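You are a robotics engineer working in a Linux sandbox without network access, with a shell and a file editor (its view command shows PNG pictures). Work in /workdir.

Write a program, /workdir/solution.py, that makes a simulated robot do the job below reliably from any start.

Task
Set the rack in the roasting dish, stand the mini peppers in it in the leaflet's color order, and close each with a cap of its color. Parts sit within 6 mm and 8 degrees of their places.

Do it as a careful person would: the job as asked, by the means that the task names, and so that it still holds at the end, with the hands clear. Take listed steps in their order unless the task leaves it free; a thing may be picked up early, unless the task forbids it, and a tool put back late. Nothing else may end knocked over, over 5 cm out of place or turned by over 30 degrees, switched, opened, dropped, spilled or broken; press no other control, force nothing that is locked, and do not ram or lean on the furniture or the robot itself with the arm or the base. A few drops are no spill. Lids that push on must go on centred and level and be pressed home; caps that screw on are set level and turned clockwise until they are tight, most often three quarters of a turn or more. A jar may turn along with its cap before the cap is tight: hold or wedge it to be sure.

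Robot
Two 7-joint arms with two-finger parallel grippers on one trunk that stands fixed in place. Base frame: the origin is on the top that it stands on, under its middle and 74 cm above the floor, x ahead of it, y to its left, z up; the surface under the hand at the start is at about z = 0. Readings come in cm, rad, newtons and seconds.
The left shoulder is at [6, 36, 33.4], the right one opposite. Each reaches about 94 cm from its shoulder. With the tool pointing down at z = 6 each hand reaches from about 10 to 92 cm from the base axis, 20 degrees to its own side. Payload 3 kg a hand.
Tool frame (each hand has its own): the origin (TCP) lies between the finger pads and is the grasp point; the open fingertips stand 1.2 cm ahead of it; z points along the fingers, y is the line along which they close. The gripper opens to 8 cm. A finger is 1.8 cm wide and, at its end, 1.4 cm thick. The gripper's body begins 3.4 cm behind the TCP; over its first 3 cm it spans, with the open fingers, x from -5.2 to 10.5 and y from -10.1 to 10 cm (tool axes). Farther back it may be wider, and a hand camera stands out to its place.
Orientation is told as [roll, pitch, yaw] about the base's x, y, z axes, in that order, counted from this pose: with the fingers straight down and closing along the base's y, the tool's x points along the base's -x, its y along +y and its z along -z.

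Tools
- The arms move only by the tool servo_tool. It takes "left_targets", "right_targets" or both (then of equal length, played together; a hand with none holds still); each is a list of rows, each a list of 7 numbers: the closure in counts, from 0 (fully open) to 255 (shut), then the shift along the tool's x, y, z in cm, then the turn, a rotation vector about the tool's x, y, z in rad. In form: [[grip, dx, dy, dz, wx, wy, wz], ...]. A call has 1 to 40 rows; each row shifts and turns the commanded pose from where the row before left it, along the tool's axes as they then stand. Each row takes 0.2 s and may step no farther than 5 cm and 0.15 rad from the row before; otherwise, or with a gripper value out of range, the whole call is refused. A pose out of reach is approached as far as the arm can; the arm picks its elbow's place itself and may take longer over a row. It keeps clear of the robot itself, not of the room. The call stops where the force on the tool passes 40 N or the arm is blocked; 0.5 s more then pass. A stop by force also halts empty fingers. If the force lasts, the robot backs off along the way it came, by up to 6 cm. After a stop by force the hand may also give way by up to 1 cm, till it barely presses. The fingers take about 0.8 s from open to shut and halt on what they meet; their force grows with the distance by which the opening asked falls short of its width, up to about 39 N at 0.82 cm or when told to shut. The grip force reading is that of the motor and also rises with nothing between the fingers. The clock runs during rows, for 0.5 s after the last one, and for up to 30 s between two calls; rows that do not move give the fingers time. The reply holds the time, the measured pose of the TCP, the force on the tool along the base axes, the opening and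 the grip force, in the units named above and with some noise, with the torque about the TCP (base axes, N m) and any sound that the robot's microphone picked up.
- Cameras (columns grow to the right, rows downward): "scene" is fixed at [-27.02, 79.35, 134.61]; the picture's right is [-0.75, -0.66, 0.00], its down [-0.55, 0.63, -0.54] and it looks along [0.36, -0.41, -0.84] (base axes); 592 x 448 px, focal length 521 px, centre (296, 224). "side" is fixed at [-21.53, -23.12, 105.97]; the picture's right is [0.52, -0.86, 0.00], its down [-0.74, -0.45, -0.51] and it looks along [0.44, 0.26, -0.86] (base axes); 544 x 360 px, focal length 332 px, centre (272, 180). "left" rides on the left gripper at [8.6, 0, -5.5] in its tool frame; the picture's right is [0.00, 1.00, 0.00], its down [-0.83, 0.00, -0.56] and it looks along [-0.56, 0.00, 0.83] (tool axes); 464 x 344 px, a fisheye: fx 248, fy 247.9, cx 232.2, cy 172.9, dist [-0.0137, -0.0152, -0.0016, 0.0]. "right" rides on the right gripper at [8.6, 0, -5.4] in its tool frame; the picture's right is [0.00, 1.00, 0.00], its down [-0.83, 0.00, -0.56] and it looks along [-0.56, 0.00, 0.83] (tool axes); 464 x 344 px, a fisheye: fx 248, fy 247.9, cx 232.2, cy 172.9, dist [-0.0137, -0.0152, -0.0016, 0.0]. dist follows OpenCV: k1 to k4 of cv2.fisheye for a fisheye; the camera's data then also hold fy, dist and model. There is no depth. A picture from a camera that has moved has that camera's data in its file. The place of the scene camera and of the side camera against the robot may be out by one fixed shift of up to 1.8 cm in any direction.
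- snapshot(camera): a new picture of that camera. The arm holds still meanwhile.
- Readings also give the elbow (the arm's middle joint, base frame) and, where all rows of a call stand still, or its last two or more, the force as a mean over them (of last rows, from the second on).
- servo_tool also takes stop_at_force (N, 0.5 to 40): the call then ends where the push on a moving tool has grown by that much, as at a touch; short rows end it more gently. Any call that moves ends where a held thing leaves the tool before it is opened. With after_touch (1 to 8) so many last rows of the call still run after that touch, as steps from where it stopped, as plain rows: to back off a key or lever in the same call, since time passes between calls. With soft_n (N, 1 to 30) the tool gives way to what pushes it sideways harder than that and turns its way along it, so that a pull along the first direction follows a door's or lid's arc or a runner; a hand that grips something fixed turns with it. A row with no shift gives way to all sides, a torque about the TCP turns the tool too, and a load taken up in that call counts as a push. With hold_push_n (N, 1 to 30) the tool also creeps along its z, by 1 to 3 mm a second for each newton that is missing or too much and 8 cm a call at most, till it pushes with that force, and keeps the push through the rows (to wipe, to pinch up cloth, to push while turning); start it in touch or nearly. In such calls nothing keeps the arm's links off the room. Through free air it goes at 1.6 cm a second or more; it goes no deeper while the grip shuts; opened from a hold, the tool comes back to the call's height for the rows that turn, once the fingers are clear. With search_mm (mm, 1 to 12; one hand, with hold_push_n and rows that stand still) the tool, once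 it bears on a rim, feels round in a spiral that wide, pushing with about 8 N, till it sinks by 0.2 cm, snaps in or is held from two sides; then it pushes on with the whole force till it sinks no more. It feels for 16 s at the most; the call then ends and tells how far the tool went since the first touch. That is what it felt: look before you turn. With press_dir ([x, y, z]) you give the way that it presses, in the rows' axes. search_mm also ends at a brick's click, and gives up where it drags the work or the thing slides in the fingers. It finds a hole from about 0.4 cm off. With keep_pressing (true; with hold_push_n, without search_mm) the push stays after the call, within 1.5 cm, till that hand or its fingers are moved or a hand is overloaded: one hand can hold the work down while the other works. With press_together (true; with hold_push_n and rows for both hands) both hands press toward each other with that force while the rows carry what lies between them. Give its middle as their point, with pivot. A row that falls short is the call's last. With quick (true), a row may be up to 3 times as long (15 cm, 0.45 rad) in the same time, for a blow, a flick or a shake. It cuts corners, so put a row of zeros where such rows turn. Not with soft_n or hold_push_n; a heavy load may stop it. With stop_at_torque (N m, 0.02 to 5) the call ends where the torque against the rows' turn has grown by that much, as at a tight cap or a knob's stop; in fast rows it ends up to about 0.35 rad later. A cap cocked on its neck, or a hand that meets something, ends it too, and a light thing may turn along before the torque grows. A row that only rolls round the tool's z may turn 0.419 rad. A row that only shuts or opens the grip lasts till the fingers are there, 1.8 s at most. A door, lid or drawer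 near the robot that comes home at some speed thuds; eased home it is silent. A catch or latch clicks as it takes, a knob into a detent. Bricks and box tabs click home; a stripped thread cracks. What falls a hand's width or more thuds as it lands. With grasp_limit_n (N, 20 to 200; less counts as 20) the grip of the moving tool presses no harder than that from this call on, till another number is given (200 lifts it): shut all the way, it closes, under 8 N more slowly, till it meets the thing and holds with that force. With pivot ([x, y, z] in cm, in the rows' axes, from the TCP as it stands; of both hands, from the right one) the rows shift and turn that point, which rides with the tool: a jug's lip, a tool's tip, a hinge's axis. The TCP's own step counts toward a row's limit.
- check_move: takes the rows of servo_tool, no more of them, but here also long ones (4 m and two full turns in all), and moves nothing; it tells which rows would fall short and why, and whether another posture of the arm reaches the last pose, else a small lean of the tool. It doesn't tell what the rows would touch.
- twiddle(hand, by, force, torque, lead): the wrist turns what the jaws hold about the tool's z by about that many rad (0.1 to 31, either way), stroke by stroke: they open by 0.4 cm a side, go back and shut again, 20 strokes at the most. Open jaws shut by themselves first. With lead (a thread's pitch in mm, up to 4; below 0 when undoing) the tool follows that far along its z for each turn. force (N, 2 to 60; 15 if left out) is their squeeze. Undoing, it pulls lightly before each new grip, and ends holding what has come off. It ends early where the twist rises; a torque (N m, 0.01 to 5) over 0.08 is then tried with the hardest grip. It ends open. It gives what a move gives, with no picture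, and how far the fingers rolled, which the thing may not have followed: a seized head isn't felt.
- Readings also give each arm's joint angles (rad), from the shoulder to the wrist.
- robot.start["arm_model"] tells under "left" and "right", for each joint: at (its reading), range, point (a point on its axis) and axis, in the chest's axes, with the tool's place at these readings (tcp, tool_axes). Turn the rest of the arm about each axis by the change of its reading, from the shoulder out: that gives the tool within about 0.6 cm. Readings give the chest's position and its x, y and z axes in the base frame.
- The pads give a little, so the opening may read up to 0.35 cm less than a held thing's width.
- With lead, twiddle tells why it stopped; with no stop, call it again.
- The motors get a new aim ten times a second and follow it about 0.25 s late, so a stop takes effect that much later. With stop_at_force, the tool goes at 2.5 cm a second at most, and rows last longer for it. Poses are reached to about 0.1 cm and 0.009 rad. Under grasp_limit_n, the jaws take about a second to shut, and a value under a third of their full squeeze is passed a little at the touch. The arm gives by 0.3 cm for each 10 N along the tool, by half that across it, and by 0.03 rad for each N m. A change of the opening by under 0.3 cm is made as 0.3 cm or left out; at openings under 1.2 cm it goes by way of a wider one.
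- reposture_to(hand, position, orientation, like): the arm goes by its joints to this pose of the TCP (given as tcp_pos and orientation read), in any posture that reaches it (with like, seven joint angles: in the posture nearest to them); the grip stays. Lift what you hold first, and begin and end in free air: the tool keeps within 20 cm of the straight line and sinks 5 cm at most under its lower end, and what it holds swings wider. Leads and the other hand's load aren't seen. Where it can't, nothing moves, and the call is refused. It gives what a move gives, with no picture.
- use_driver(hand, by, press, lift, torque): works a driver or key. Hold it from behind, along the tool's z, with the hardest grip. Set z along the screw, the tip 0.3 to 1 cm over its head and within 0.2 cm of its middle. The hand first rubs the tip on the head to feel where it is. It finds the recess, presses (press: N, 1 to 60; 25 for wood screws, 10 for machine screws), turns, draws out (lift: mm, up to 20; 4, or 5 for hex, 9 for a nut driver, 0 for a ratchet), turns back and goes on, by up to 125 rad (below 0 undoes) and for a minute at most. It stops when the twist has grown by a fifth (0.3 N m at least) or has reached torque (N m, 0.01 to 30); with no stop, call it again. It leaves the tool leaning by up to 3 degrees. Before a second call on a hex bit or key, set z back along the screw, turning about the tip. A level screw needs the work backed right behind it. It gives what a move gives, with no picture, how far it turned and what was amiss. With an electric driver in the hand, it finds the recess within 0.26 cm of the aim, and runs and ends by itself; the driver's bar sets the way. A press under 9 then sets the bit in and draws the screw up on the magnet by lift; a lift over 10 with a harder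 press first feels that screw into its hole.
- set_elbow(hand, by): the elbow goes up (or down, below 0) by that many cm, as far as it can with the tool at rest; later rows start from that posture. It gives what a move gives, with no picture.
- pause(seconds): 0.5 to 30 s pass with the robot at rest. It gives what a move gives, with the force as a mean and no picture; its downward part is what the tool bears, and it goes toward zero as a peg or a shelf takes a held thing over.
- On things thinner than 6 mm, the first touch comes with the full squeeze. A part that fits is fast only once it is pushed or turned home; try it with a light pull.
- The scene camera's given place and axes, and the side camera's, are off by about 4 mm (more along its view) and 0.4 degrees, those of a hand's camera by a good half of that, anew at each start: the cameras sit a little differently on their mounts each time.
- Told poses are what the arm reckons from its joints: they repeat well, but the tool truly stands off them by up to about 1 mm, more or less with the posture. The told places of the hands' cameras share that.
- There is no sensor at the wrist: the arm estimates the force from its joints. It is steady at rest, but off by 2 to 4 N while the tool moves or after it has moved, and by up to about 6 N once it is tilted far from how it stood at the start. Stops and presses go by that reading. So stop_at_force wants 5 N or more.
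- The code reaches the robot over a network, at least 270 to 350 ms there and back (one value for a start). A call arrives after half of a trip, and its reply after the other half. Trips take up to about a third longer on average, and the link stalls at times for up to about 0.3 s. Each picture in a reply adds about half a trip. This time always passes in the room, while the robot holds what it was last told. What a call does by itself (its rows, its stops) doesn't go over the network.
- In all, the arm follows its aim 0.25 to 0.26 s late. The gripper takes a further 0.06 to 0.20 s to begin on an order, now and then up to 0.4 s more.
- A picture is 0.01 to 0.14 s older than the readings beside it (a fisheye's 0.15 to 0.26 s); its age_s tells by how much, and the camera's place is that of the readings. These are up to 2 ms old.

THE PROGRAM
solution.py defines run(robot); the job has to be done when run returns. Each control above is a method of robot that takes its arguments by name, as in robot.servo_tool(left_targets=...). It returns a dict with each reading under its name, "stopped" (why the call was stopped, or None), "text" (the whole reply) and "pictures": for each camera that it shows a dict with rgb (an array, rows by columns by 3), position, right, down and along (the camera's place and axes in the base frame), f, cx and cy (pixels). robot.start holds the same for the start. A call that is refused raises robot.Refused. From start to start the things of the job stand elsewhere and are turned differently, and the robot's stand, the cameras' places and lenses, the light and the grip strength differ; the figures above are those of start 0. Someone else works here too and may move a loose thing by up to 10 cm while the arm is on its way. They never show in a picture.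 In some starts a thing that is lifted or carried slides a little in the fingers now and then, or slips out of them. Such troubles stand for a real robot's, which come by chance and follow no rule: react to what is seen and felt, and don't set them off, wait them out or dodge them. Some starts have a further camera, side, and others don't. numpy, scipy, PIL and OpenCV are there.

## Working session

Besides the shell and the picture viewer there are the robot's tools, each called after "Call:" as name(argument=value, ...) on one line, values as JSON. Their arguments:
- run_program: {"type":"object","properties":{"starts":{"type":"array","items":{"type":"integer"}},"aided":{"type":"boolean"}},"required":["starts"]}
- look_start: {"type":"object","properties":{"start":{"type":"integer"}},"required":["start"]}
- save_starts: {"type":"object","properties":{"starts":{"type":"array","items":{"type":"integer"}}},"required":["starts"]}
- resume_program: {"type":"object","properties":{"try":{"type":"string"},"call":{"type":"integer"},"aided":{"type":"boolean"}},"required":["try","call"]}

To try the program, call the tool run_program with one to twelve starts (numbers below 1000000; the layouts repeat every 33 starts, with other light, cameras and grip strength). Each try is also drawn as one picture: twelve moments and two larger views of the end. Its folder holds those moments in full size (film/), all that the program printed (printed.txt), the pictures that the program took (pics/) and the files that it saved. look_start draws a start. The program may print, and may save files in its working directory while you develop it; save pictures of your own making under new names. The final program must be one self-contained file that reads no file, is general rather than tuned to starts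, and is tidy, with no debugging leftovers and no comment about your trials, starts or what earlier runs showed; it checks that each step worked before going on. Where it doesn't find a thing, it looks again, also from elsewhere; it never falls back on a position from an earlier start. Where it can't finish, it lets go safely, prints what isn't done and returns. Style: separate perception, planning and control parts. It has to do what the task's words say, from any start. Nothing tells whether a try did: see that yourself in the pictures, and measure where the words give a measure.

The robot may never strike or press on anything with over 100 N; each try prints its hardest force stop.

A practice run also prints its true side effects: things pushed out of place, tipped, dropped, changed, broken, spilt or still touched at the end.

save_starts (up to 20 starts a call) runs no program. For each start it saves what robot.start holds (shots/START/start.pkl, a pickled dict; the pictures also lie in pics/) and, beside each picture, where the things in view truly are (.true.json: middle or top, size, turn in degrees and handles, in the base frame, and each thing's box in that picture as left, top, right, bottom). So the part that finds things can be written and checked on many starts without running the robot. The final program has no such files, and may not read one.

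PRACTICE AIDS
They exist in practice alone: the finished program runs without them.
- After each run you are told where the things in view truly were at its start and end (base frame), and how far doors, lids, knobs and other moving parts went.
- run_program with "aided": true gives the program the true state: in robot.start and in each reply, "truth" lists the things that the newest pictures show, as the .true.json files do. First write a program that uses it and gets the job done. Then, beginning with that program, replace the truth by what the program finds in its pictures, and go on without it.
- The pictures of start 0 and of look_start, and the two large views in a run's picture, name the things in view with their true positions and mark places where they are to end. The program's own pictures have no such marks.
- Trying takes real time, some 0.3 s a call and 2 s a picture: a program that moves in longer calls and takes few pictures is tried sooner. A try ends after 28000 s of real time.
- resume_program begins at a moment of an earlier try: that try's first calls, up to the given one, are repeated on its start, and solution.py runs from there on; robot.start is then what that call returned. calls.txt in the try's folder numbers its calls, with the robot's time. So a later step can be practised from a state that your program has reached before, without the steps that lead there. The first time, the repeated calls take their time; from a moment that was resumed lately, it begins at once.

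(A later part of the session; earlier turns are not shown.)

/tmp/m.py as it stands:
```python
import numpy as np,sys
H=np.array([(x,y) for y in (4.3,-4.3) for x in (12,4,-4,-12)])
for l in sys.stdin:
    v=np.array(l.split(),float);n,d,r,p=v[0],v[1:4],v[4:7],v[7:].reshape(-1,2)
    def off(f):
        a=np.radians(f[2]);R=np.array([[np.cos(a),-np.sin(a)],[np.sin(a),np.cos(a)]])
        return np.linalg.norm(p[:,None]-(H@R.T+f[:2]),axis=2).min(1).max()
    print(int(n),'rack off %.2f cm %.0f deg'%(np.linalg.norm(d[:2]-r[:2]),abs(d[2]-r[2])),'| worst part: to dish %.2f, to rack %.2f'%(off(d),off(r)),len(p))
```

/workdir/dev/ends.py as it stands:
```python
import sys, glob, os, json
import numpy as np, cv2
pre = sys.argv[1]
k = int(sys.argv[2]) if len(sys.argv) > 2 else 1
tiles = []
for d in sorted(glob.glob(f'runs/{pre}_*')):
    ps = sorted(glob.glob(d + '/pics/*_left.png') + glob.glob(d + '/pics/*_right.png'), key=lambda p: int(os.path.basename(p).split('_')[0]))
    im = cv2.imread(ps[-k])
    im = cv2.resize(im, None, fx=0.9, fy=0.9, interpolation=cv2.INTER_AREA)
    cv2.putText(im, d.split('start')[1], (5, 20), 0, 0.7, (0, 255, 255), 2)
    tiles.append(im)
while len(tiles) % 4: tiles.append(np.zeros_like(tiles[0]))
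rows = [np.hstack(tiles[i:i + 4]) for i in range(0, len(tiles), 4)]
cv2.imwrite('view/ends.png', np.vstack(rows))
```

Call:
run_program(starts=[395,396,397,398,399,400,401,402,403,404,421])

```text
start 395: the program ran to its end; ended at 727 s after 342 calls; force stops 0; side effects: none; picture: runs/062_start395/film.png
truly, at the start (base frame, cm): cream roasting dish middle [30.6, 18.5, 1.7], turned -83.0 degrees; steel pepper rack middle [29.5, 62.3, 2.5], turned -91.0 degrees; red mini pepper middle [13.5, -23.1, 2.8], turned 52.0 degrees; red pepper cap middle [52.9, 54.2, 2.9], turned -91.0 degrees; yellow mini pepper middle [32.0, -7.6, 3.8], turned -156.0 degrees; yellow pepper cap middle [44.9, 46.6, 2.9], turned -51.0 degrees; green mini pepper middle [32.6, -41.6, 2.8], turned 59.0 degrees; green pepper cap middle [44.7, 73.9, 2.9], turned 133.0 degrees; orange mini pepper middle [22.0, -24.0, 3.8], turned 34.0 degrees; orange pepper cap middle [52.9, 62.0, 2.9], turned 29.0 degrees; orange mini pepper middle [30.0, -18.7, 3.8], turned 12.0 degrees; orange pepper cap middle [58.6, 46.1, 2.3], turned -170.0 degrees; green mini pepper middle [20.6, -8.5, 3.8], turned 163.0 degrees; green pepper cap middle [44.9, 54.3, 2.9], turned 109.0 degrees; yellow mini pepper middle [23.4, -38.4, 3.8], turned 128.0 degrees; yellow pepper cap middle [53.0, 69.8, 2.9], turned 149.0 degrees
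truly, at the end (base frame, cm): cream roasting dish middle [30.6, 18.5, 1.7], turned -83.0 degrees; steel pepper rack middle [30.5, 18.6, 2.9], turned -83.0 degrees; red mini pepper middle [27.8, 6.3, 3.2], turned -30.0 degrees; red pepper cap middle [27.8, 6.4, 7.3], turned -159.0 degrees; yellow mini pepper middle [26.6, 14.0, 3.2], turned -145.0 degrees; yellow pepper cap middle [34.7, 23.3, 7.3], turned -144.0 degrees; green mini pepper middle [25.9, 22.1, 3.2], turned 58.0 degrees; green pepper cap middle [35.6, 15.2, 7.3], turned 88.0 degrees; orange mini pepper middle [24.8, 30.1, 3.2], turned -38.0 degrees; orange pepper cap middle [24.9, 30.2, 7.3], turned 90.0 degrees; orange mini pepper middle [36.3, 7.4, 3.2], turned 75.0 degrees; orange pepper cap middle [36.3, 7.3, 7.3], turned -37.0 degrees; green mini pepper middle [35.4, 15.1, 3.2], turned -152.0 degrees; green pepper cap middle [26.1, 22.1, 7.3], turned 113.0 degrees; yellow mini pepper middle [34.6, 23.2, 3.2], turned 57.0 degrees; yellow pepper cap middle [26.7, 14.1, 7.3], turned 52.0 degrees
Trying again: the orange pepper slipped out of the fingers.
The job is done.

start 396: the program ran to its end; ended at 755 s after 352 calls; force stops 0; side effects: none; picture: runs/062_start396/film.png
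truly, at the start (base frame, cm): cream roasting dish middle [31.3, 18.9, 1.7], turned -91.0 degrees; steel pepper rack middle [27.3, 58.1, 2.5], turned -85.0 degrees; red mini pepper middle [24.8, -18.7, 3.8], turned -89.0 degrees; red pepper cap middle [53.9, 53.3, 2.9], turned 147.0 degrees; yellow mini pepper middle [34.7, -10.2, 3.8], turned 155.0 degrees; yellow pepper cap middle [44.0, 46.9, 2.9], turned -50.0 degrees; green mini pepper middle [37.3, -34.4, 3.8], turned 124.0 degrees; green pepper cap middle [43.7, 72.6, 2.9], turned -56.0 degrees; orange mini pepper middle [22.3, -12.1, 3.8], turned 2.0 degrees; orange pepper cap middle [55.5, 60.7, 2.9], turned -96.0 degrees; orange mini pepper middle [33.4, -18.6, 3.8], turned 11.0 degrees; orange pepper cap middle [57.8, 45.7, 2.1], turned 12.0 degrees; green mini pepper middle [15.2, -26.5, 2.8], turned 71.0 degrees; green pepper cap middle [44.0, 54.6, 2.9], turned 110.0 degrees; yellow mini pepper middle [20.7, -39.0, 3.8], turned -52.0 degrees; yellow pepper cap middle [55.5, 70.0, 2.9], turned 175.0 degrees
truly, at the end (base frame, cm): cream roasting dish middle [31.3, 18.9, 1.7], turned -91.0 degrees; steel pepper rack middle [31.3, 18.8, 2.9], turned -91.0 degrees; red mini pepper middle [35.8, 31.0, 3.2], turned -24.0 degrees; red pepper cap middle [26.6, 7.0, 7.3], turned 153.0 degrees; yellow mini pepper middle [35.7, 23.0, 3.2], turned -173.0 degrees; yellow pepper cap middle [26.7, 15.1, 7.3], turned -158.0 degrees; green mini pepper middle [26.9, 23.0, 3.2], turned 107.0 degrees; green pepper cap middle [35.4, 15.0, 7.3], turned 176.0 degrees; orange mini pepper middle [27.1, 31.0, 3.2], turned -86.0 degrees; orange pepper cap middle [27.0, 31.0, 7.3], turned 178.0 degrees; orange mini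 pepper middle [35.3, 6.9, 3.2], turned 39.0 degrees; orange pepper cap middle [35.3, 6.9, 7.3], turned -40.0 degrees; green mini pepper middle [35.4, 14.9, 3.2], turned 62.0 degrees; green pepper cap middle [27.1, 23.0, 7.3], turned 131.0 degrees; yellow mini pepper middle [26.7, 15.1, 3.2], turned -117.0 degrees; yellow pepper cap middle [35.7, 23.0, 7.3], turned 147.0 degrees
Trying again: the steel rack slipped out of the fingers.
Trying again: the green pepper slipped out of the fingers.
The job is done.

start 397: the program ran to its end; ended at 703 s after 332 calls; force stops 0; side effects: none; picture: runs/062_start397/film.png
truly, at the start (base frame, cm): cream roasting dish middle [32.4, 17.1, 1.7], turned -93.0 degrees; steel pepper rack middle [27.6, 57.0, 2.5], turned -86.0 degrees; red mini pepper middle [15.7, -24.7, 2.8], turned 54.0 degrees; red pepper cap middle [52.0, 54.6, 2.9], turned -90.0 degrees; yellow mini pepper middle [34.4, -8.4, 3.8], turned 14.0 degrees; yellow pepper cap middle [43.9, 43.0, 2.9], turned 8.0 degrees; green mini pepper middle [35.7, -35.6, 3.8], turned 37.0 degrees; green pepper cap middle [44.0, 70.1, 2.9], turned -10.0 degrees; orange mini pepper middle [25.2, -9.1, 3.8], turned 112.0 degrees; orange pepper cap middle [54.4, 61.3, 2.9], turned 10.0 degrees; orange mini pepper middle [33.7, -18.3, 3.8], turned 9.0 degrees; orange pepper cap middle [55.3, 47.4, 2.9], turned 20.0 degrees; green mini pepper middle [15.9, -16.2, 2.8], turned -25.0 degrees; green pepper cap middle [43.3, 51.9, 2.9], turned 18.0 degrees; yellow mini pepper middle [25.2, -41.0, 2.8], turned 36.0 degrees; yellow pepper cap middle [53.7, 76.2, 2.3], turned 42.0 degrees
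truly, at the end (base frame, cm): cream roasting dish middle [32.4, 17.1, 1.7], turned -93.0 degrees; steel pepper rack middle [32.4, 17.1, 2.9], turned -94.0 degrees; red mini pepper middle [37.2, 28.7, 3.2], turned -2.0 degrees; red pepper cap middle [27.0, 5.4, 7.3], turned 169.0 degrees; yellow mini pepper middle [36.8, 20.9, 3.2], turned 113.0 degrees; yellow pepper cap middle [36.8, 20.9, 7.3], turned -12.0 degrees; green mini pepper middle [28.2, 21.5, 3.2], turned -9.0 degrees; green pepper cap middle [36.4, 12.9, 7.3], turned -110.0 degrees; orange mini pepper middle [28.8, 29.3, 3.2], turned 145.0 degrees; orange pepper cap middle [28.7, 29.5, 7.3], turned -70.0 degrees; orange mini pepper middle [35.9, 4.7, 3.2], turned 14.0 degrees; orange pepper cap middle [35.8, 4.8, 7.3], turned -70.0 degrees; green mini pepper middle [36.4, 12.9, 3.2], turned -46.0 degrees; green pepper cap middle [28.3, 21.5, 7.3], turned -21.0 degrees; yellow mini pepper middle [27.9, 13.2, 3.2], turned 42.0 degrees; yellow pepper cap middle [27.8, 13.4, 7.3], turned 83.0 degrees
The job is done.

start 398: the program ran to its end; ended at 837 s after 391 calls; force stops 0; side effects: none; picture: runs/062_start398/film.png
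truly, at the start (base frame, cm): cream roasting dish middle [31.2, 24.8, 1.7], turned -89.0 degrees; steel pepper rack middle [28.4, 65.9, 2.5], turned -90.0 degrees; red mini pepper middle [15.9, -18.1, 2.8], turned -175.0 degrees; red pepper cap middle [53.8, 59.5, 2.9], turned -87.0 degrees; yellow mini pepper middle [34.4, -1.9, 3.8], turned -97.0 degrees; yellow pepper cap middle [46.3, 51.3, 2.9], turned -47.0 degrees; green mini pepper middle [31.7, -32.2, 3.8], turned -70.0 degrees; green pepper cap middle [48.9, 75.8, 2.9], turned -85.0 degrees; orange mini pepper middle [24.4, -16.3, 3.8], turned 10.0 degrees; orange pepper cap middle [56.9, 70.0, 2.9], turned -90.0 degrees; orange mini pepper middle [34.0, -13.8, 3.8], turned 9.0 degrees; orange pepper cap middle [54.2, 51.7, 2.9], turned 73.0 degrees; green mini pepper middle [23.1, -5.0, 3.8], turned 20.0 degrees; green pepper cap middle [45.9, 59.1, 2.9], turned 113.0 degrees; yellow mini pepper middle [22.7, -40.8, 2.3], turned 175.0 degrees; yellow pepper cap middle [58.7, 78.1, 2.3], turned 62.0 degrees
truly, at the end (base frame, cm): cream roasting dish middle [31.2, 24.8, 1.7], turned -89.0 degrees; steel pepper rack middle [31.2, 24.8, 2.9], turned -89.0 degrees; red mini pepper middle [27.3, 12.9, 3.2], turned 133.0 degrees; red pepper cap middle [35.1, 37.1, 7.3], turned -176.0 degrees; yellow mini pepper middle [27.1, 20.9, 3.2], turned -81.0 degrees; yellow pepper cap middle [35.3, 29.1, 7.3], turned 147.0 degrees; green mini pepper middle [27.0, 28.9, 3.2], turned -104.0 degrees; green pepper cap middle [26.9, 29.1, 7.3], turned 130.0 degrees; orange mini pepper middle [26.6, 36.6, 3.2], turned -39.0 degrees; orange pepper cap middle [26.7, 36.7, 7.3], turned 37.0 degrees; orange mini pepper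 middle [35.8, 13.1, 3.2], turned -3.0 degrees; orange pepper cap middle [35.7, 13.2, 7.3], turned -6.0 degrees; green mini pepper middle [35.7, 21.1, 3.2], turned 22.0 degrees; green pepper cap middle [35.5, 21.1, 7.3], turned 86.0 degrees; yellow mini pepper middle [35.2, 29.0, 3.2], turned 166.0 degrees; yellow pepper cap middle [27.2, 20.9, 7.3], turned -149.0 degrees
Trying again: the yellow pepper could not be set down there.
Trying again: the yellow cap could not be set down there.
The job is done.

start 399: the program ran to its end; ended at 731 s after 337 calls; force stops 0; side effects: none; picture: runs/062_start399/film.png
truly, at the start (base frame, cm): cream roasting dish middle [30.3, 18.4, 1.7], turned -83.0 degrees; steel pepper rack middle [28.5, 63.0, 2.5], turned -92.0 degrees; red mini pepper middle [24.7, -22.2, 3.8], turned -7.0 degrees; red pepper cap middle [54.0, 54.9, 2.9], turned -86.0 degrees; yellow mini pepper middle [28.8, -10.1, 3.8], turned 171.0 degrees; yellow pepper cap middle [46.6, 46.7, 2.9], turned -46.0 degrees; green mini pepper middle [44.2, -38.7, 2.3], turned 66.0 degrees; green pepper cap middle [44.8, 73.3, 2.9], turned -128.0 degrees; orange mini pepper middle [17.0, -24.9, 2.8], turned -12.0 degrees; orange pepper cap middle [53.5, 62.6, 2.9], turned 34.0 degrees; orange mini pepper middle [33.6, -19.7, 3.8], turned 10.0 degrees; orange pepper cap middle [54.5, 47.2, 2.9], turned 74.0 degrees; green mini pepper middle [16.4, -11.4, 2.8], turned -80.0 degrees; green pepper cap middle [46.1, 54.4, 2.9], turned 114.0 degrees; yellow mini pepper middle [20.8, -37.1, 3.8], turned -79.0 degrees; yellow pepper cap middle [52.8, 76.7, 2.3], turned 114.0 degrees
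truly, at the end (base frame, cm): cream roasting dish middle [30.3, 18.4, 1.7], turned -83.0 degrees; steel pepper rack middle [30.3, 18.4, 2.9], turned -84.0 degrees; red mini pepper middle [27.1, 6.0, 3.2], turned -15.0 degrees; red pepper cap middle [27.2, 6.0, 7.3], turned 135.0 degrees; yellow mini pepper middle [34.2, 23.0, 3.2], turned 160.0 degrees; yellow pepper cap middle [26.7, 13.9, 7.3], turned -90.0 degrees; green mini pepper middle [25.3, 22.0, 3.2], turned -155.0 degrees; green pepper cap middle [25.5, 21.9, 7.3], turned 156.0 degrees; orange mini pepper middle [24.6, 29.8, 3.2], turned -66.0 degrees; orange pepper cap middle [36.1, 7.0, 7.3], turned -43.0 degrees; orange mini pepper middle [36.0, 7.1, 3.2], turned 1.0 degrees; orange pepper cap middle [24.6, 29.7, 7.3], turned -97.0 degrees; green mini pepper middle [35.1, 15.1, 3.2], turned -157.0 degrees; green pepper cap middle [35.2, 15.2, 7.3], turned 98.0 degrees; yellow mini pepper middle [26.6, 13.9, 3.2], turned -79.0 degrees; yellow pepper cap middle [34.3, 22.9, 7.3], turned 107.0 degrees
Trying again: a finger touched something on its way to the red pepper.
Trying again: the red cap slipped out of the fingers.
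The job is done.

start 400: the program ran to its end; ended at 855 s after 383 calls; force stops 0; side effects: none; picture: runs/062_start400/film.png
truly, at the start (base frame, cm): cream roasting dish middle [32.9, 24.8, 1.7], turned -88.0 degrees; steel pepper rack middle [28.0, 65.3, 2.5], turned -90.0 degrees; red mini pepper middle [21.1, -4.4, 3.8], turned -24.0 degrees; red pepper cap middle [53.7, 60.2, 2.9], turned 129.0 degrees; yellow mini pepper middle [32.7, 1.6, 3.1], turned 157.0 degrees; yellow pepper cap middle [44.0, 51.9, 2.9], turned -50.0 degrees; green mini pepper middle [29.1, -41.2, 2.3], turned 15.0 degrees; green pepper cap middle [43.1, 75.1, 2.9], turned -153.0 degrees; orange mini pepper middle [22.3, -22.6, 3.8], turned -177.0 degrees; orange pepper cap middle [52.9, 69.1, 2.9], turned 154.0 degrees; orange mini pepper middle [33.3, -13.5, 3.8], turned 10.0 degrees; orange pepper cap middle [53.4, 49.6, 2.9], turned -85.0 degrees; green mini pepper middle [14.9, -16.3, 2.8], turned -166.0 degrees; green pepper cap middle [44.0, 59.6, 2.9], turned 110.0 degrees; yellow mini pepper middle [20.0, -40.3, 2.3], turned 179.0 degrees; yellow pepper cap middle [57.6, 79.4, 2.3], turned -166.0 degrees
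truly, at the end (base frame, cm): cream roasting dish middle [32.9, 24.8, 1.7], turned -88.0 degrees; steel pepper rack middle [32.8, 24.8, 2.9], turned -89.0 degrees; red mini pepper middle [29.0, 12.8, 3.2], turned -27.0 degrees; red pepper cap middle [29.0, 12.7, 7.3], turned 54.0 degrees; yellow mini pepper middle [28.9, 20.8, 3.2], turned 163.0 degrees; yellow pepper cap middle [28.9, 20.7, 7.3], turned 145.0 degrees; green mini pepper middle [37.5, 21.1, 3.2], turned 11.0 degrees; green pepper cap middle [37.5, 21.1, 7.3], turned -154.0 degrees; orange mini pepper middle [28.2, 36.8, 3.2], turned -176.0 degrees; orange pepper cap middle [28.4, 36.8, 7.3], turned 99.0 degrees; orange mini pepper middle [37.7, 12.9, 3.2], turned 19.0 degrees; orange pepper cap middle [37.7, 13.0, 7.3], turned -172.0 degrees; green mini pepper middle [28.5, 28.9, 3.2], turned 155.0 degrees; green pepper cap middle [28.6, 28.9, 7.3], turned -25.0 degrees; yellow mini pepper middle [37.1, 28.7, 3.2], turned 7.0 degrees; yellow pepper cap middle [37.2, 28.7, 7.3], turned 80.0 degrees
Trying again: the yellow pepper slipped out of the fingers.
The job is done.

start 401: the program ran to its end; ended at 711 s after 330 calls; force stops 0; side effects: none; picture: runs/062_start401/film.png
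truly, at the start (base frame, cm): cream roasting dish middle [26.9, 23.0, 1.7], turned -92.0 degrees; steel pepper rack middle [22.0, 65.8, 2.5], turned -80.0 degrees; red mini pepper middle [11.7, -17.8, 2.8], turned 164.0 degrees; red pepper cap middle [47.7, 59.6, 2.9], turned -89.0 degrees; yellow mini pepper middle [28.0, -4.6, 3.8], turned -64.0 degrees; yellow pepper cap middle [39.3, 48.3, 2.9], turned -4.0 degrees; green mini pepper middle [31.4, -30.0, 3.8], turned 83.0 degrees; green pepper cap middle [38.6, 79.3, 2.9], turned 74.0 degrees; orange mini pepper middle [19.7, -11.6, 3.8], turned 7.0 degrees; orange pepper cap middle [47.6, 67.4, 2.9], turned 31.0 degrees; orange mini pepper middle [28.2, -12.6, 3.8], turned 11.0 degrees; orange pepper cap middle [49.7, 51.9, 2.9], turned 136.0 degrees; green mini pepper middle [10.9, -3.9, 2.8], turned -27.0 degrees; green pepper cap middle [39.8, 59.5, 2.9], turned 111.0 degrees; yellow mini pepper middle [18.2, -32.2, 3.8], turned -39.0 degrees; yellow pepper cap middle [50.2, 78.7, 2.9], turned 125.0 degrees
truly, at the end (base frame, cm): cream roasting dish middle [26.9, 23.0, 1.7], turned -92.0 degrees; steel pepper rack middle [26.9, 23.0, 2.9], turned -92.0 degrees; red mini pepper middle [31.5, 35.0, 3.2], turned 157.0 degrees; red pepper cap middle [22.1, 11.2, 7.3], turned 115.0 degrees; yellow mini pepper middle [22.3, 19.3, 3.2], turned -43.0 degrees; yellow pepper cap middle [31.6, 26.9, 7.3], turned -37.0 degrees; green mini pepper middle [22.9, 27.4, 3.2], turned 27.0 degrees; green pepper cap middle [30.9, 18.9, 7.3], turned -37.0 degrees; orange mini pepper middle [23.0, 35.4, 3.2], turned -60.0 degrees; orange pepper cap middle [23.1, 35.3, 7.3], turned -40.0 degrees; orange mini pepper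 middle [30.9, 11.1, 3.2], turned -15.0 degrees; orange pepper cap middle [31.0, 11.2, 7.3], turned 40.0 degrees; green mini pepper middle [30.8, 18.7, 3.2], turned 22.0 degrees; green pepper cap middle [22.8, 27.4, 7.3], turned 121.0 degrees; yellow mini pepper middle [31.6, 26.8, 3.2], turned -98.0 degrees; yellow pepper cap middle [22.4, 19.3, 7.3], turned 17.0 degrees
The job is done.

start 402: the program ran to its end; ended at 809 s after 370 calls; force stops 0; side effects: none; picture: runs/062_start402/film.png
truly, at the start (base frame, cm): cream roasting dish middle [31.6, 18.9, 1.7], turned -90.0 degrees; steel pepper rack middle [27.2, 58.8, 2.5], turned -90.0 degrees; red mini pepper middle [15.9, -16.0, 2.8], turned -167.0 degrees; red pepper cap middle [52.6, 56.1, 2.9], turned -87.0 degrees; yellow mini pepper middle [44.1, -17.2, 2.3], turned -93.0 degrees; yellow pepper cap middle [45.1, 47.9, 2.9], turned -47.0 degrees; green mini pepper middle [28.3, -45.7, 2.3], turned -17.0 degrees; green pepper cap middle [42.9, 77.0, 2.4], turned -162.0 degrees; orange mini pepper middle [25.2, -20.6, 3.8], turned -164.0 degrees; orange pepper cap middle [52.2, 63.8, 2.9], turned 33.0 degrees; orange mini pepper middle [44.8, -36.6, 2.3], turned -94.0 degrees; orange pepper cap middle [53.0, 48.3, 2.9], turned 73.0 degrees; green mini pepper middle [15.9, -24.1, 2.8], turned 7.0 degrees; green pepper cap middle [44.7, 55.7, 2.9], turned 113.0 degrees; yellow mini pepper middle [21.1, -38.1, 3.8], turned 46.0 degrees; yellow pepper cap middle [55.2, 75.9, 2.9], turned 76.0 degrees
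truly, at the end (base frame, cm): cream roasting dish middle [31.6, 18.9, 1.7], turned -90.0 degrees; steel pepper rack middle [31.5, 18.8, 2.9], turned -90.0 degrees; red mini pepper middle [27.2, 6.7, 3.2], turned 160.0 degrees; red pepper cap middle [36.0, 30.9, 7.3], turned -37.0 degrees; yellow mini pepper middle [36.0, 22.9, 3.2], turned -36.0 degrees; yellow pepper cap middle [27.1, 14.8, 7.3], turned 113.0 degrees; green mini pepper middle [36.0, 15.0, 3.2], turned 169.0 degrees; green pepper cap middle [27.2, 23.0, 7.3], turned -89.0 degrees; orange mini pepper middle [27.4, 31.0, 3.2], turned -174.0 degrees; orange pepper cap middle [35.9, 7.0, 7.3], turned 21.0 degrees; orange mini pepper middle [36.0, 6.9, 3.2], turned 31.0 degrees; orange pepper cap middle [27.2, 31.0, 7.3], turned -59.0 degrees; green mini pepper middle [27.1, 22.9, 3.2], turned -60.0 degrees; green pepper cap middle [35.9, 14.9, 7.3], turned 10.0 degrees; yellow mini pepper middle [27.2, 14.7, 3.2], turned -26.0 degrees; yellow pepper cap middle [36.0, 23.0, 7.3], turned 44.0 degrees
The job is done.

start 403: the program ran to its end; ended at 1032 s after 458 calls; force stops 0; side effects: none; picture: runs/062_start403/film.png
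truly, at the start (base frame, cm): cream roasting dish middle [31.6, 22.9, 1.7], turned -92.0 degrees; steel pepper rack middle [27.4, 66.5, 2.5], turned -86.0 degrees; red mini pepper middle [23.9, -13.4, 3.8], turned -57.0 degrees; red pepper cap middle [52.0, 59.6, 2.9], turned -90.0 degrees; yellow mini pepper middle [38.1, -4.6, 3.8], turned 91.0 degrees; yellow pepper cap middle [47.6, 52.2, 2.9], turned 166.0 degrees; green mini pepper middle [45.5, -30.6, 2.3], turned -82.0 degrees; green pepper cap middle [44.0, 75.1, 2.9], turned -10.0 degrees; orange mini pepper middle [14.8, -22.1, 2.3], turned -79.0 degrees; orange pepper cap middle [55.6, 66.4, 2.9], turned -99.0 degrees; orange mini pepper middle [34.7, -15.0, 3.8], turned 10.0 degrees; orange pepper cap middle [57.9, 50.9, 2.1], turned 38.0 degrees; green mini pepper middle [18.9, -4.8, 2.8], turned -17.0 degrees; green pepper cap middle [44.0, 59.6, 2.9], turned 110.0 degrees; yellow mini pepper middle [31.2, -32.6, 3.8], turned 19.0 degrees; yellow pepper cap middle [57.6, 81.2, 2.1], turned -117.0 degrees
truly, at the end (base frame, cm): cream roasting dish middle [31.6, 22.9, 1.7], turned -92.0 degrees; steel pepper rack middle [31.5, 22.8, 2.9], turned -92.0 degrees; red mini pepper middle [26.8, 11.0, 3.2], turned 90.0 degrees; red pepper cap middle [26.8, 10.9, 7.3], turned -135.0 degrees; yellow mini pepper middle [26.9, 19.1, 3.2], turned 7.0 degrees; yellow pepper cap middle [35.9, 27.0, 7.3], turned 79.0 degrees; green mini pepper middle [35.7, 18.9, 3.2], turned 13.0 degrees; green pepper cap middle [27.3, 27.2, 7.3], turned 179.0 degrees; orange mini pepper middle [35.3, 10.8, 3.2], turned -82.0 degrees; orange pepper cap middle [27.5, 34.9, 7.3], turned 175.0 degrees; orange mini pepper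 middle [27.5, 34.8, 3.2], turned -18.0 degrees; orange pepper cap middle [35.4, 10.9, 7.3], turned 174.0 degrees; green mini pepper middle [27.2, 27.0, 3.2], turned -9.0 degrees; green pepper cap middle [35.7, 18.8, 7.3], turned 4.0 degrees; yellow mini pepper middle [35.9, 26.8, 3.2], turned -78.0 degrees; yellow pepper cap middle [26.9, 18.9, 7.3], turned 7.0 degrees
Trying again: the red pepper slipped out of the fingers.
Trying again: the red pepper can't be taken as it lies.
Trying again: the green cap need not go there after all.
The job is done.

start 404: the program ran to its end; ended at 688 s after 314 calls; force stops 0; side effects: none; picture: runs/062_start404/film.png
truly, at the start (base frame, cm): cream roasting dish middle [32.4, 17.9, 1.7], turned -87.0 degrees; steel pepper rack middle [27.3, 62.3, 2.5], turned -88.0 degrees; red mini pepper middle [15.0, -16.5, 2.8], turned 53.0 degrees; red pepper cap middle [51.9, 54.6, 2.9], turned -90.0 degrees; yellow mini pepper middle [33.1, -8.3, 3.8], turned -36.0 degrees; yellow pepper cap middle [44.0, 46.9, 2.9], turned -50.0 degrees; green mini pepper middle [37.4, -36.5, 3.8], turned 72.0 degrees; green pepper cap middle [42.4, 71.9, 2.9], turned -24.0 degrees; orange mini pepper middle [24.6, -23.5, 3.8], turned -173.0 degrees; orange pepper cap middle [54.1, 62.1, 2.9], turned 156.0 degrees; orange mini pepper middle [33.5, -18.1, 3.8], turned 11.0 degrees; orange pepper cap middle [54.6, 44.1, 2.9], turned -100.0 degrees; green mini pepper middle [21.7, -7.9, 3.8], turned -15.0 degrees; green pepper cap middle [44.0, 54.6, 2.9], turned 110.0 degrees; yellow mini pepper middle [22.6, -37.8, 3.8], turned -63.0 degrees; yellow pepper cap middle [51.2, 73.0, 2.9], turned 27.0 degrees
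truly, at the end (base frame, cm): cream roasting dish middle [32.4, 17.9, 1.7], turned -87.0 degrees; steel pepper rack middle [32.4, 17.8, 2.9], turned -87.0 degrees; red mini pepper middle [36.0, 30.1, 3.2], turned 50.0 degrees; red pepper cap middle [28.8, 5.7, 7.3], turned -156.0 degrees; yellow mini pepper middle [28.4, 13.6, 3.2], turned -64.0 degrees; yellow pepper cap middle [36.5, 22.1, 7.3], turned -75.0 degrees; green mini pepper middle [28.0, 21.7, 3.2], turned 74.0 degrees; green pepper cap middle [27.9, 21.6, 7.3], turned -49.0 degrees; orange mini pepper middle [27.3, 29.3, 3.2], turned 124.0 degrees; orange pepper cap middle [37.4, 6.1, 7.3], turned -64.0 degrees; orange mini pepper middle [37.5, 6.2, 3.2], turned 38.0 degrees; orange pepper cap middle [27.3, 29.4, 7.3], turned 177.0 degrees; green mini pepper middle [37.0, 14.1, 3.2], turned -17.0 degrees; green pepper cap middle [37.0, 14.1, 7.3], turned 56.0 degrees; yellow mini pepper middle [36.5, 22.2, 3.2], turned 167.0 degrees; yellow pepper cap middle [28.3, 13.6, 7.3], turned -70.0 degrees
The job is done.

start 421: the program ran to its end; ended at 728 s after 337 calls; force stops 0; side effects: none; picture: runs/062_start421/film.png
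truly, at the start (base frame, cm): cream roasting dish middle [30.3, 11.5, 1.7], turned -90.0 degrees; steel pepper rack middle [27.5, 54.6, 2.5], turned -87.0 degrees; red mini pepper middle [16.4, -28.2, 2.8], turned 19.0 degrees; red pepper cap middle [54.6, 48.6, 2.9], turned -25.0 degrees; yellow mini pepper middle [35.6, -14.2, 3.8], turned -9.0 degrees; yellow pepper cap middle [44.0, 41.9, 2.9], turned -50.0 degrees; green mini pepper middle [34.4, -41.4, 3.8], turned 18.0 degrees; green pepper cap middle [44.0, 65.1, 2.9], turned -10.0 degrees; orange mini pepper middle [24.7, -31.5, 3.8], turned -15.0 degrees; orange pepper cap middle [52.0, 57.4, 2.9], turned 30.0 degrees; orange mini pepper middle [33.3, -23.5, 3.8], turned 10.0 degrees; orange pepper cap middle [54.6, 38.9, 2.9], turned -61.0 degrees; green mini pepper middle [17.5, -14.1, 2.8], turned -26.0 degrees; green pepper cap middle [44.0, 49.6, 2.9], turned 110.0 degrees; yellow mini pepper middle [27.1, -49.4, 2.3], turned 2.0 degrees; yellow pepper cap middle [55.3, 68.7, 2.9], turned -141.0 degrees
truly, at the end (base frame, cm): cream roasting dish middle [30.3, 11.5, 1.7], turned -90.0 degrees; steel pepper rack middle [30.2, 11.4, 2.9], turned -90.0 degrees; red mini pepper middle [26.0, -0.4, 3.2], turned -152.0 degrees; red pepper cap middle [34.6, 23.4, 7.3], turned -85.0 degrees; yellow mini pepper middle [26.1, 7.4, 3.2], turned 34.0 degrees; yellow pepper cap middle [34.6, 15.5, 7.3], turned -120.0 degrees; green mini pepper middle [34.5, 7.6, 3.2], turned 75.0 degrees; green pepper cap middle [34.5, 7.5, 7.3], turned -129.0 degrees; orange mini pepper middle [26.0, 23.2, 3.2], turned -78.0 degrees; orange pepper cap middle [34.6, -0.6, 7.3], turned -85.0 degrees; orange mini pepper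 middle [34.7, -0.5, 3.2], turned 20.0 degrees; orange pepper cap middle [25.9, 23.4, 7.3], turned 163.0 degrees; green mini pepper middle [25.9, 15.3, 3.2], turned -97.0 degrees; green pepper cap middle [26.0, 15.4, 7.3], turned 29.0 degrees; yellow mini pepper middle [34.6, 15.6, 3.2], turned -76.0 degrees; yellow pepper cap middle [26.0, 7.4, 7.3], turned 82.0 degrees
The job is done.
```

```bash
cd /workdir && python3 dev/ends.py 062 2 && python3 /tmp/m.py <<'EOF'
395 30.6 18.5 -83 30.5 18.6 -83 27.8 6.3 27.8 6.4 26.6 14.0 34.7 23.3 25.9 22.1 35.6 15.2 24.8 30.1 24.9 30.2 36.3 7.4 36.3 7.3 35.4 15.1 26.1 22.1 34.6 23.2 26.7 14.1
396 31.3 18.9 -91 31.3 18.8 -91 35.8 31.0 26.6 7.0 35.7 23.0 26.7 15.1 26.9 23.0 35.4 15.0 27.1 31.0 27.0 31.0 35.3 6.9 35.3 6.9 35.4 14.9 27.1 23.0 26.7 15.1 35.7 23.0
397 32.4 17.1 -93 32.4 17.1 -94 37.2 28.7 27.0 5.4 36.8 20.9 36.8 20.9 28.2 21.5 36.4 12.9 28.8 29.3 28.7 29.5 35.9 4.7 35.8 4.8 36.4 12.9 28.3 21.5 27.9 13.2 27.8 13.4
398 31.2 24.8 -89 31.2 24.8 -89 27.3 12.9 35.1 37.1 27.1 20.9 35.3 29.1 27.0 28.9 26.9 29.1 26.6 36.6 26.7 36.7 35.8 13.1 35.7 13.2 35.7 21.1 35.5 21.1 35.2 29.0 27.2 20.9
399 30.3 18.4 -83 30.3 18.4 -84 27.1 6.0 27.2 6.0 34.2 23.0 26.7 13.9 25.3 22.0 25.5 21.9 24.6 29.8 36.1 7.0 36.0 7.1 24.6 29.7 35.1 15.1 35.2 15.2 26.6 13.9 34.3 22.9
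400 32.9 24.8 -88 32.8 24.8 -89 29.0 12.8 29.0 12.7 28.9 20.8 28.9 20.7 37.5 21.1 37.5 21.1 28.2 36.8 28.4 36.8 37.7 12.9 37.7 13.0 28.5 28.9 28.6 28.9 37.1 28.7 37.2 28.7
401 26.9 23.0 -92 26.9 23.0 -92 31.5 35.0 22.1 11.2 22.3 19.3 31.6 26.9 22.9 27.4 30.9 18.9 23.0 35.4 23.1 35.3 30.9 11.1 31.0 11.2 30.8 18.7 22.8 27.4 31.6 26.8 22.4 19.3
402 31.6 18.9 -90 31.5 18.8 -90 27.2 6.7 36.0 30.9 36.0 22.9 27.1 14.8 36.0 15.0 27.2 23.0 27.4 31.0 35.9 7.0 36.0 6.9 27.2 31.0 27.1 22.9 35.9 14.9 27.2 14.7 36.0 23.0
403 31.6 22.9 -92 31.5 22.8 -92 26.8 11.0 26.8 10.9 26.9 19.1 35.9 27.0 35.7 18.9 27.3 27.2 35.3 10.8 27.5 34.9 27.5 34.8 35.4 10.9 27.2 27.0 35.7 18.8 35.9 26.8 26.9 18.9
404 32.4 17.9 -87 32.4 17.8 -87 36.0 30.1 28.8 5.7 28.4 13.6 36.5 22.1 28.0 21.7 27.9 21.6 27.3 29.3 37.4 6.1 37.5 6.2 27.3 29.4 37.0 14.1 37.0 14.1 36.5 22.2 28.3 13.6
421 30.3 11.5 -90 30.2 11.4 -90 26.0 -0.4 34.6 23.4 26.1 7.4 34.6 15.5 34.5 7.6 34.5 7.5 26.0 23.2 34.6 -0.6 34.7 -0.5 25.9 23.4 25.9 15.3 26.0 15.4 34.6 15.6 26.0 7.4
EOF
```

```text
395 rack off 0.14 cm 0 deg | worst part: to dish 0.44, to rack 0.47 14
396 rack off 0.10 cm 0 deg | worst part: to dish 0.26, to rack 0.32 14
397 rack off 0.00 cm 1 deg | worst part: to dish 0.48, to rack 0.33 14
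398 rack off 0.00 cm 0 deg | worst part: to dish 0.38, to rack 0.38 14
399 rack off 0.00 cm 1 deg | worst part: to dish 0.40, to rack 0.39 14
400 rack off 0.10 cm 1 deg | worst part: to dish 0.29, to rack 0.41 14
401 rack off 0.00 cm 0 deg | worst part: to dish 0.41, to rack 0.41 14
402 rack off 0.14 cm 0 deg | worst part: to dish 0.22, to rack 0.28 14
403 rack off 0.14 cm 0 deg | worst part: to dish 0.33, to rack 0.35 14
404 rack off 0.10 cm 0 deg | worst part: to dish 0.40, to rack 0.31 14
421 rack off 0.14 cm 0 deg | worst part: to dish 0.30, to rack 0.22 14
```

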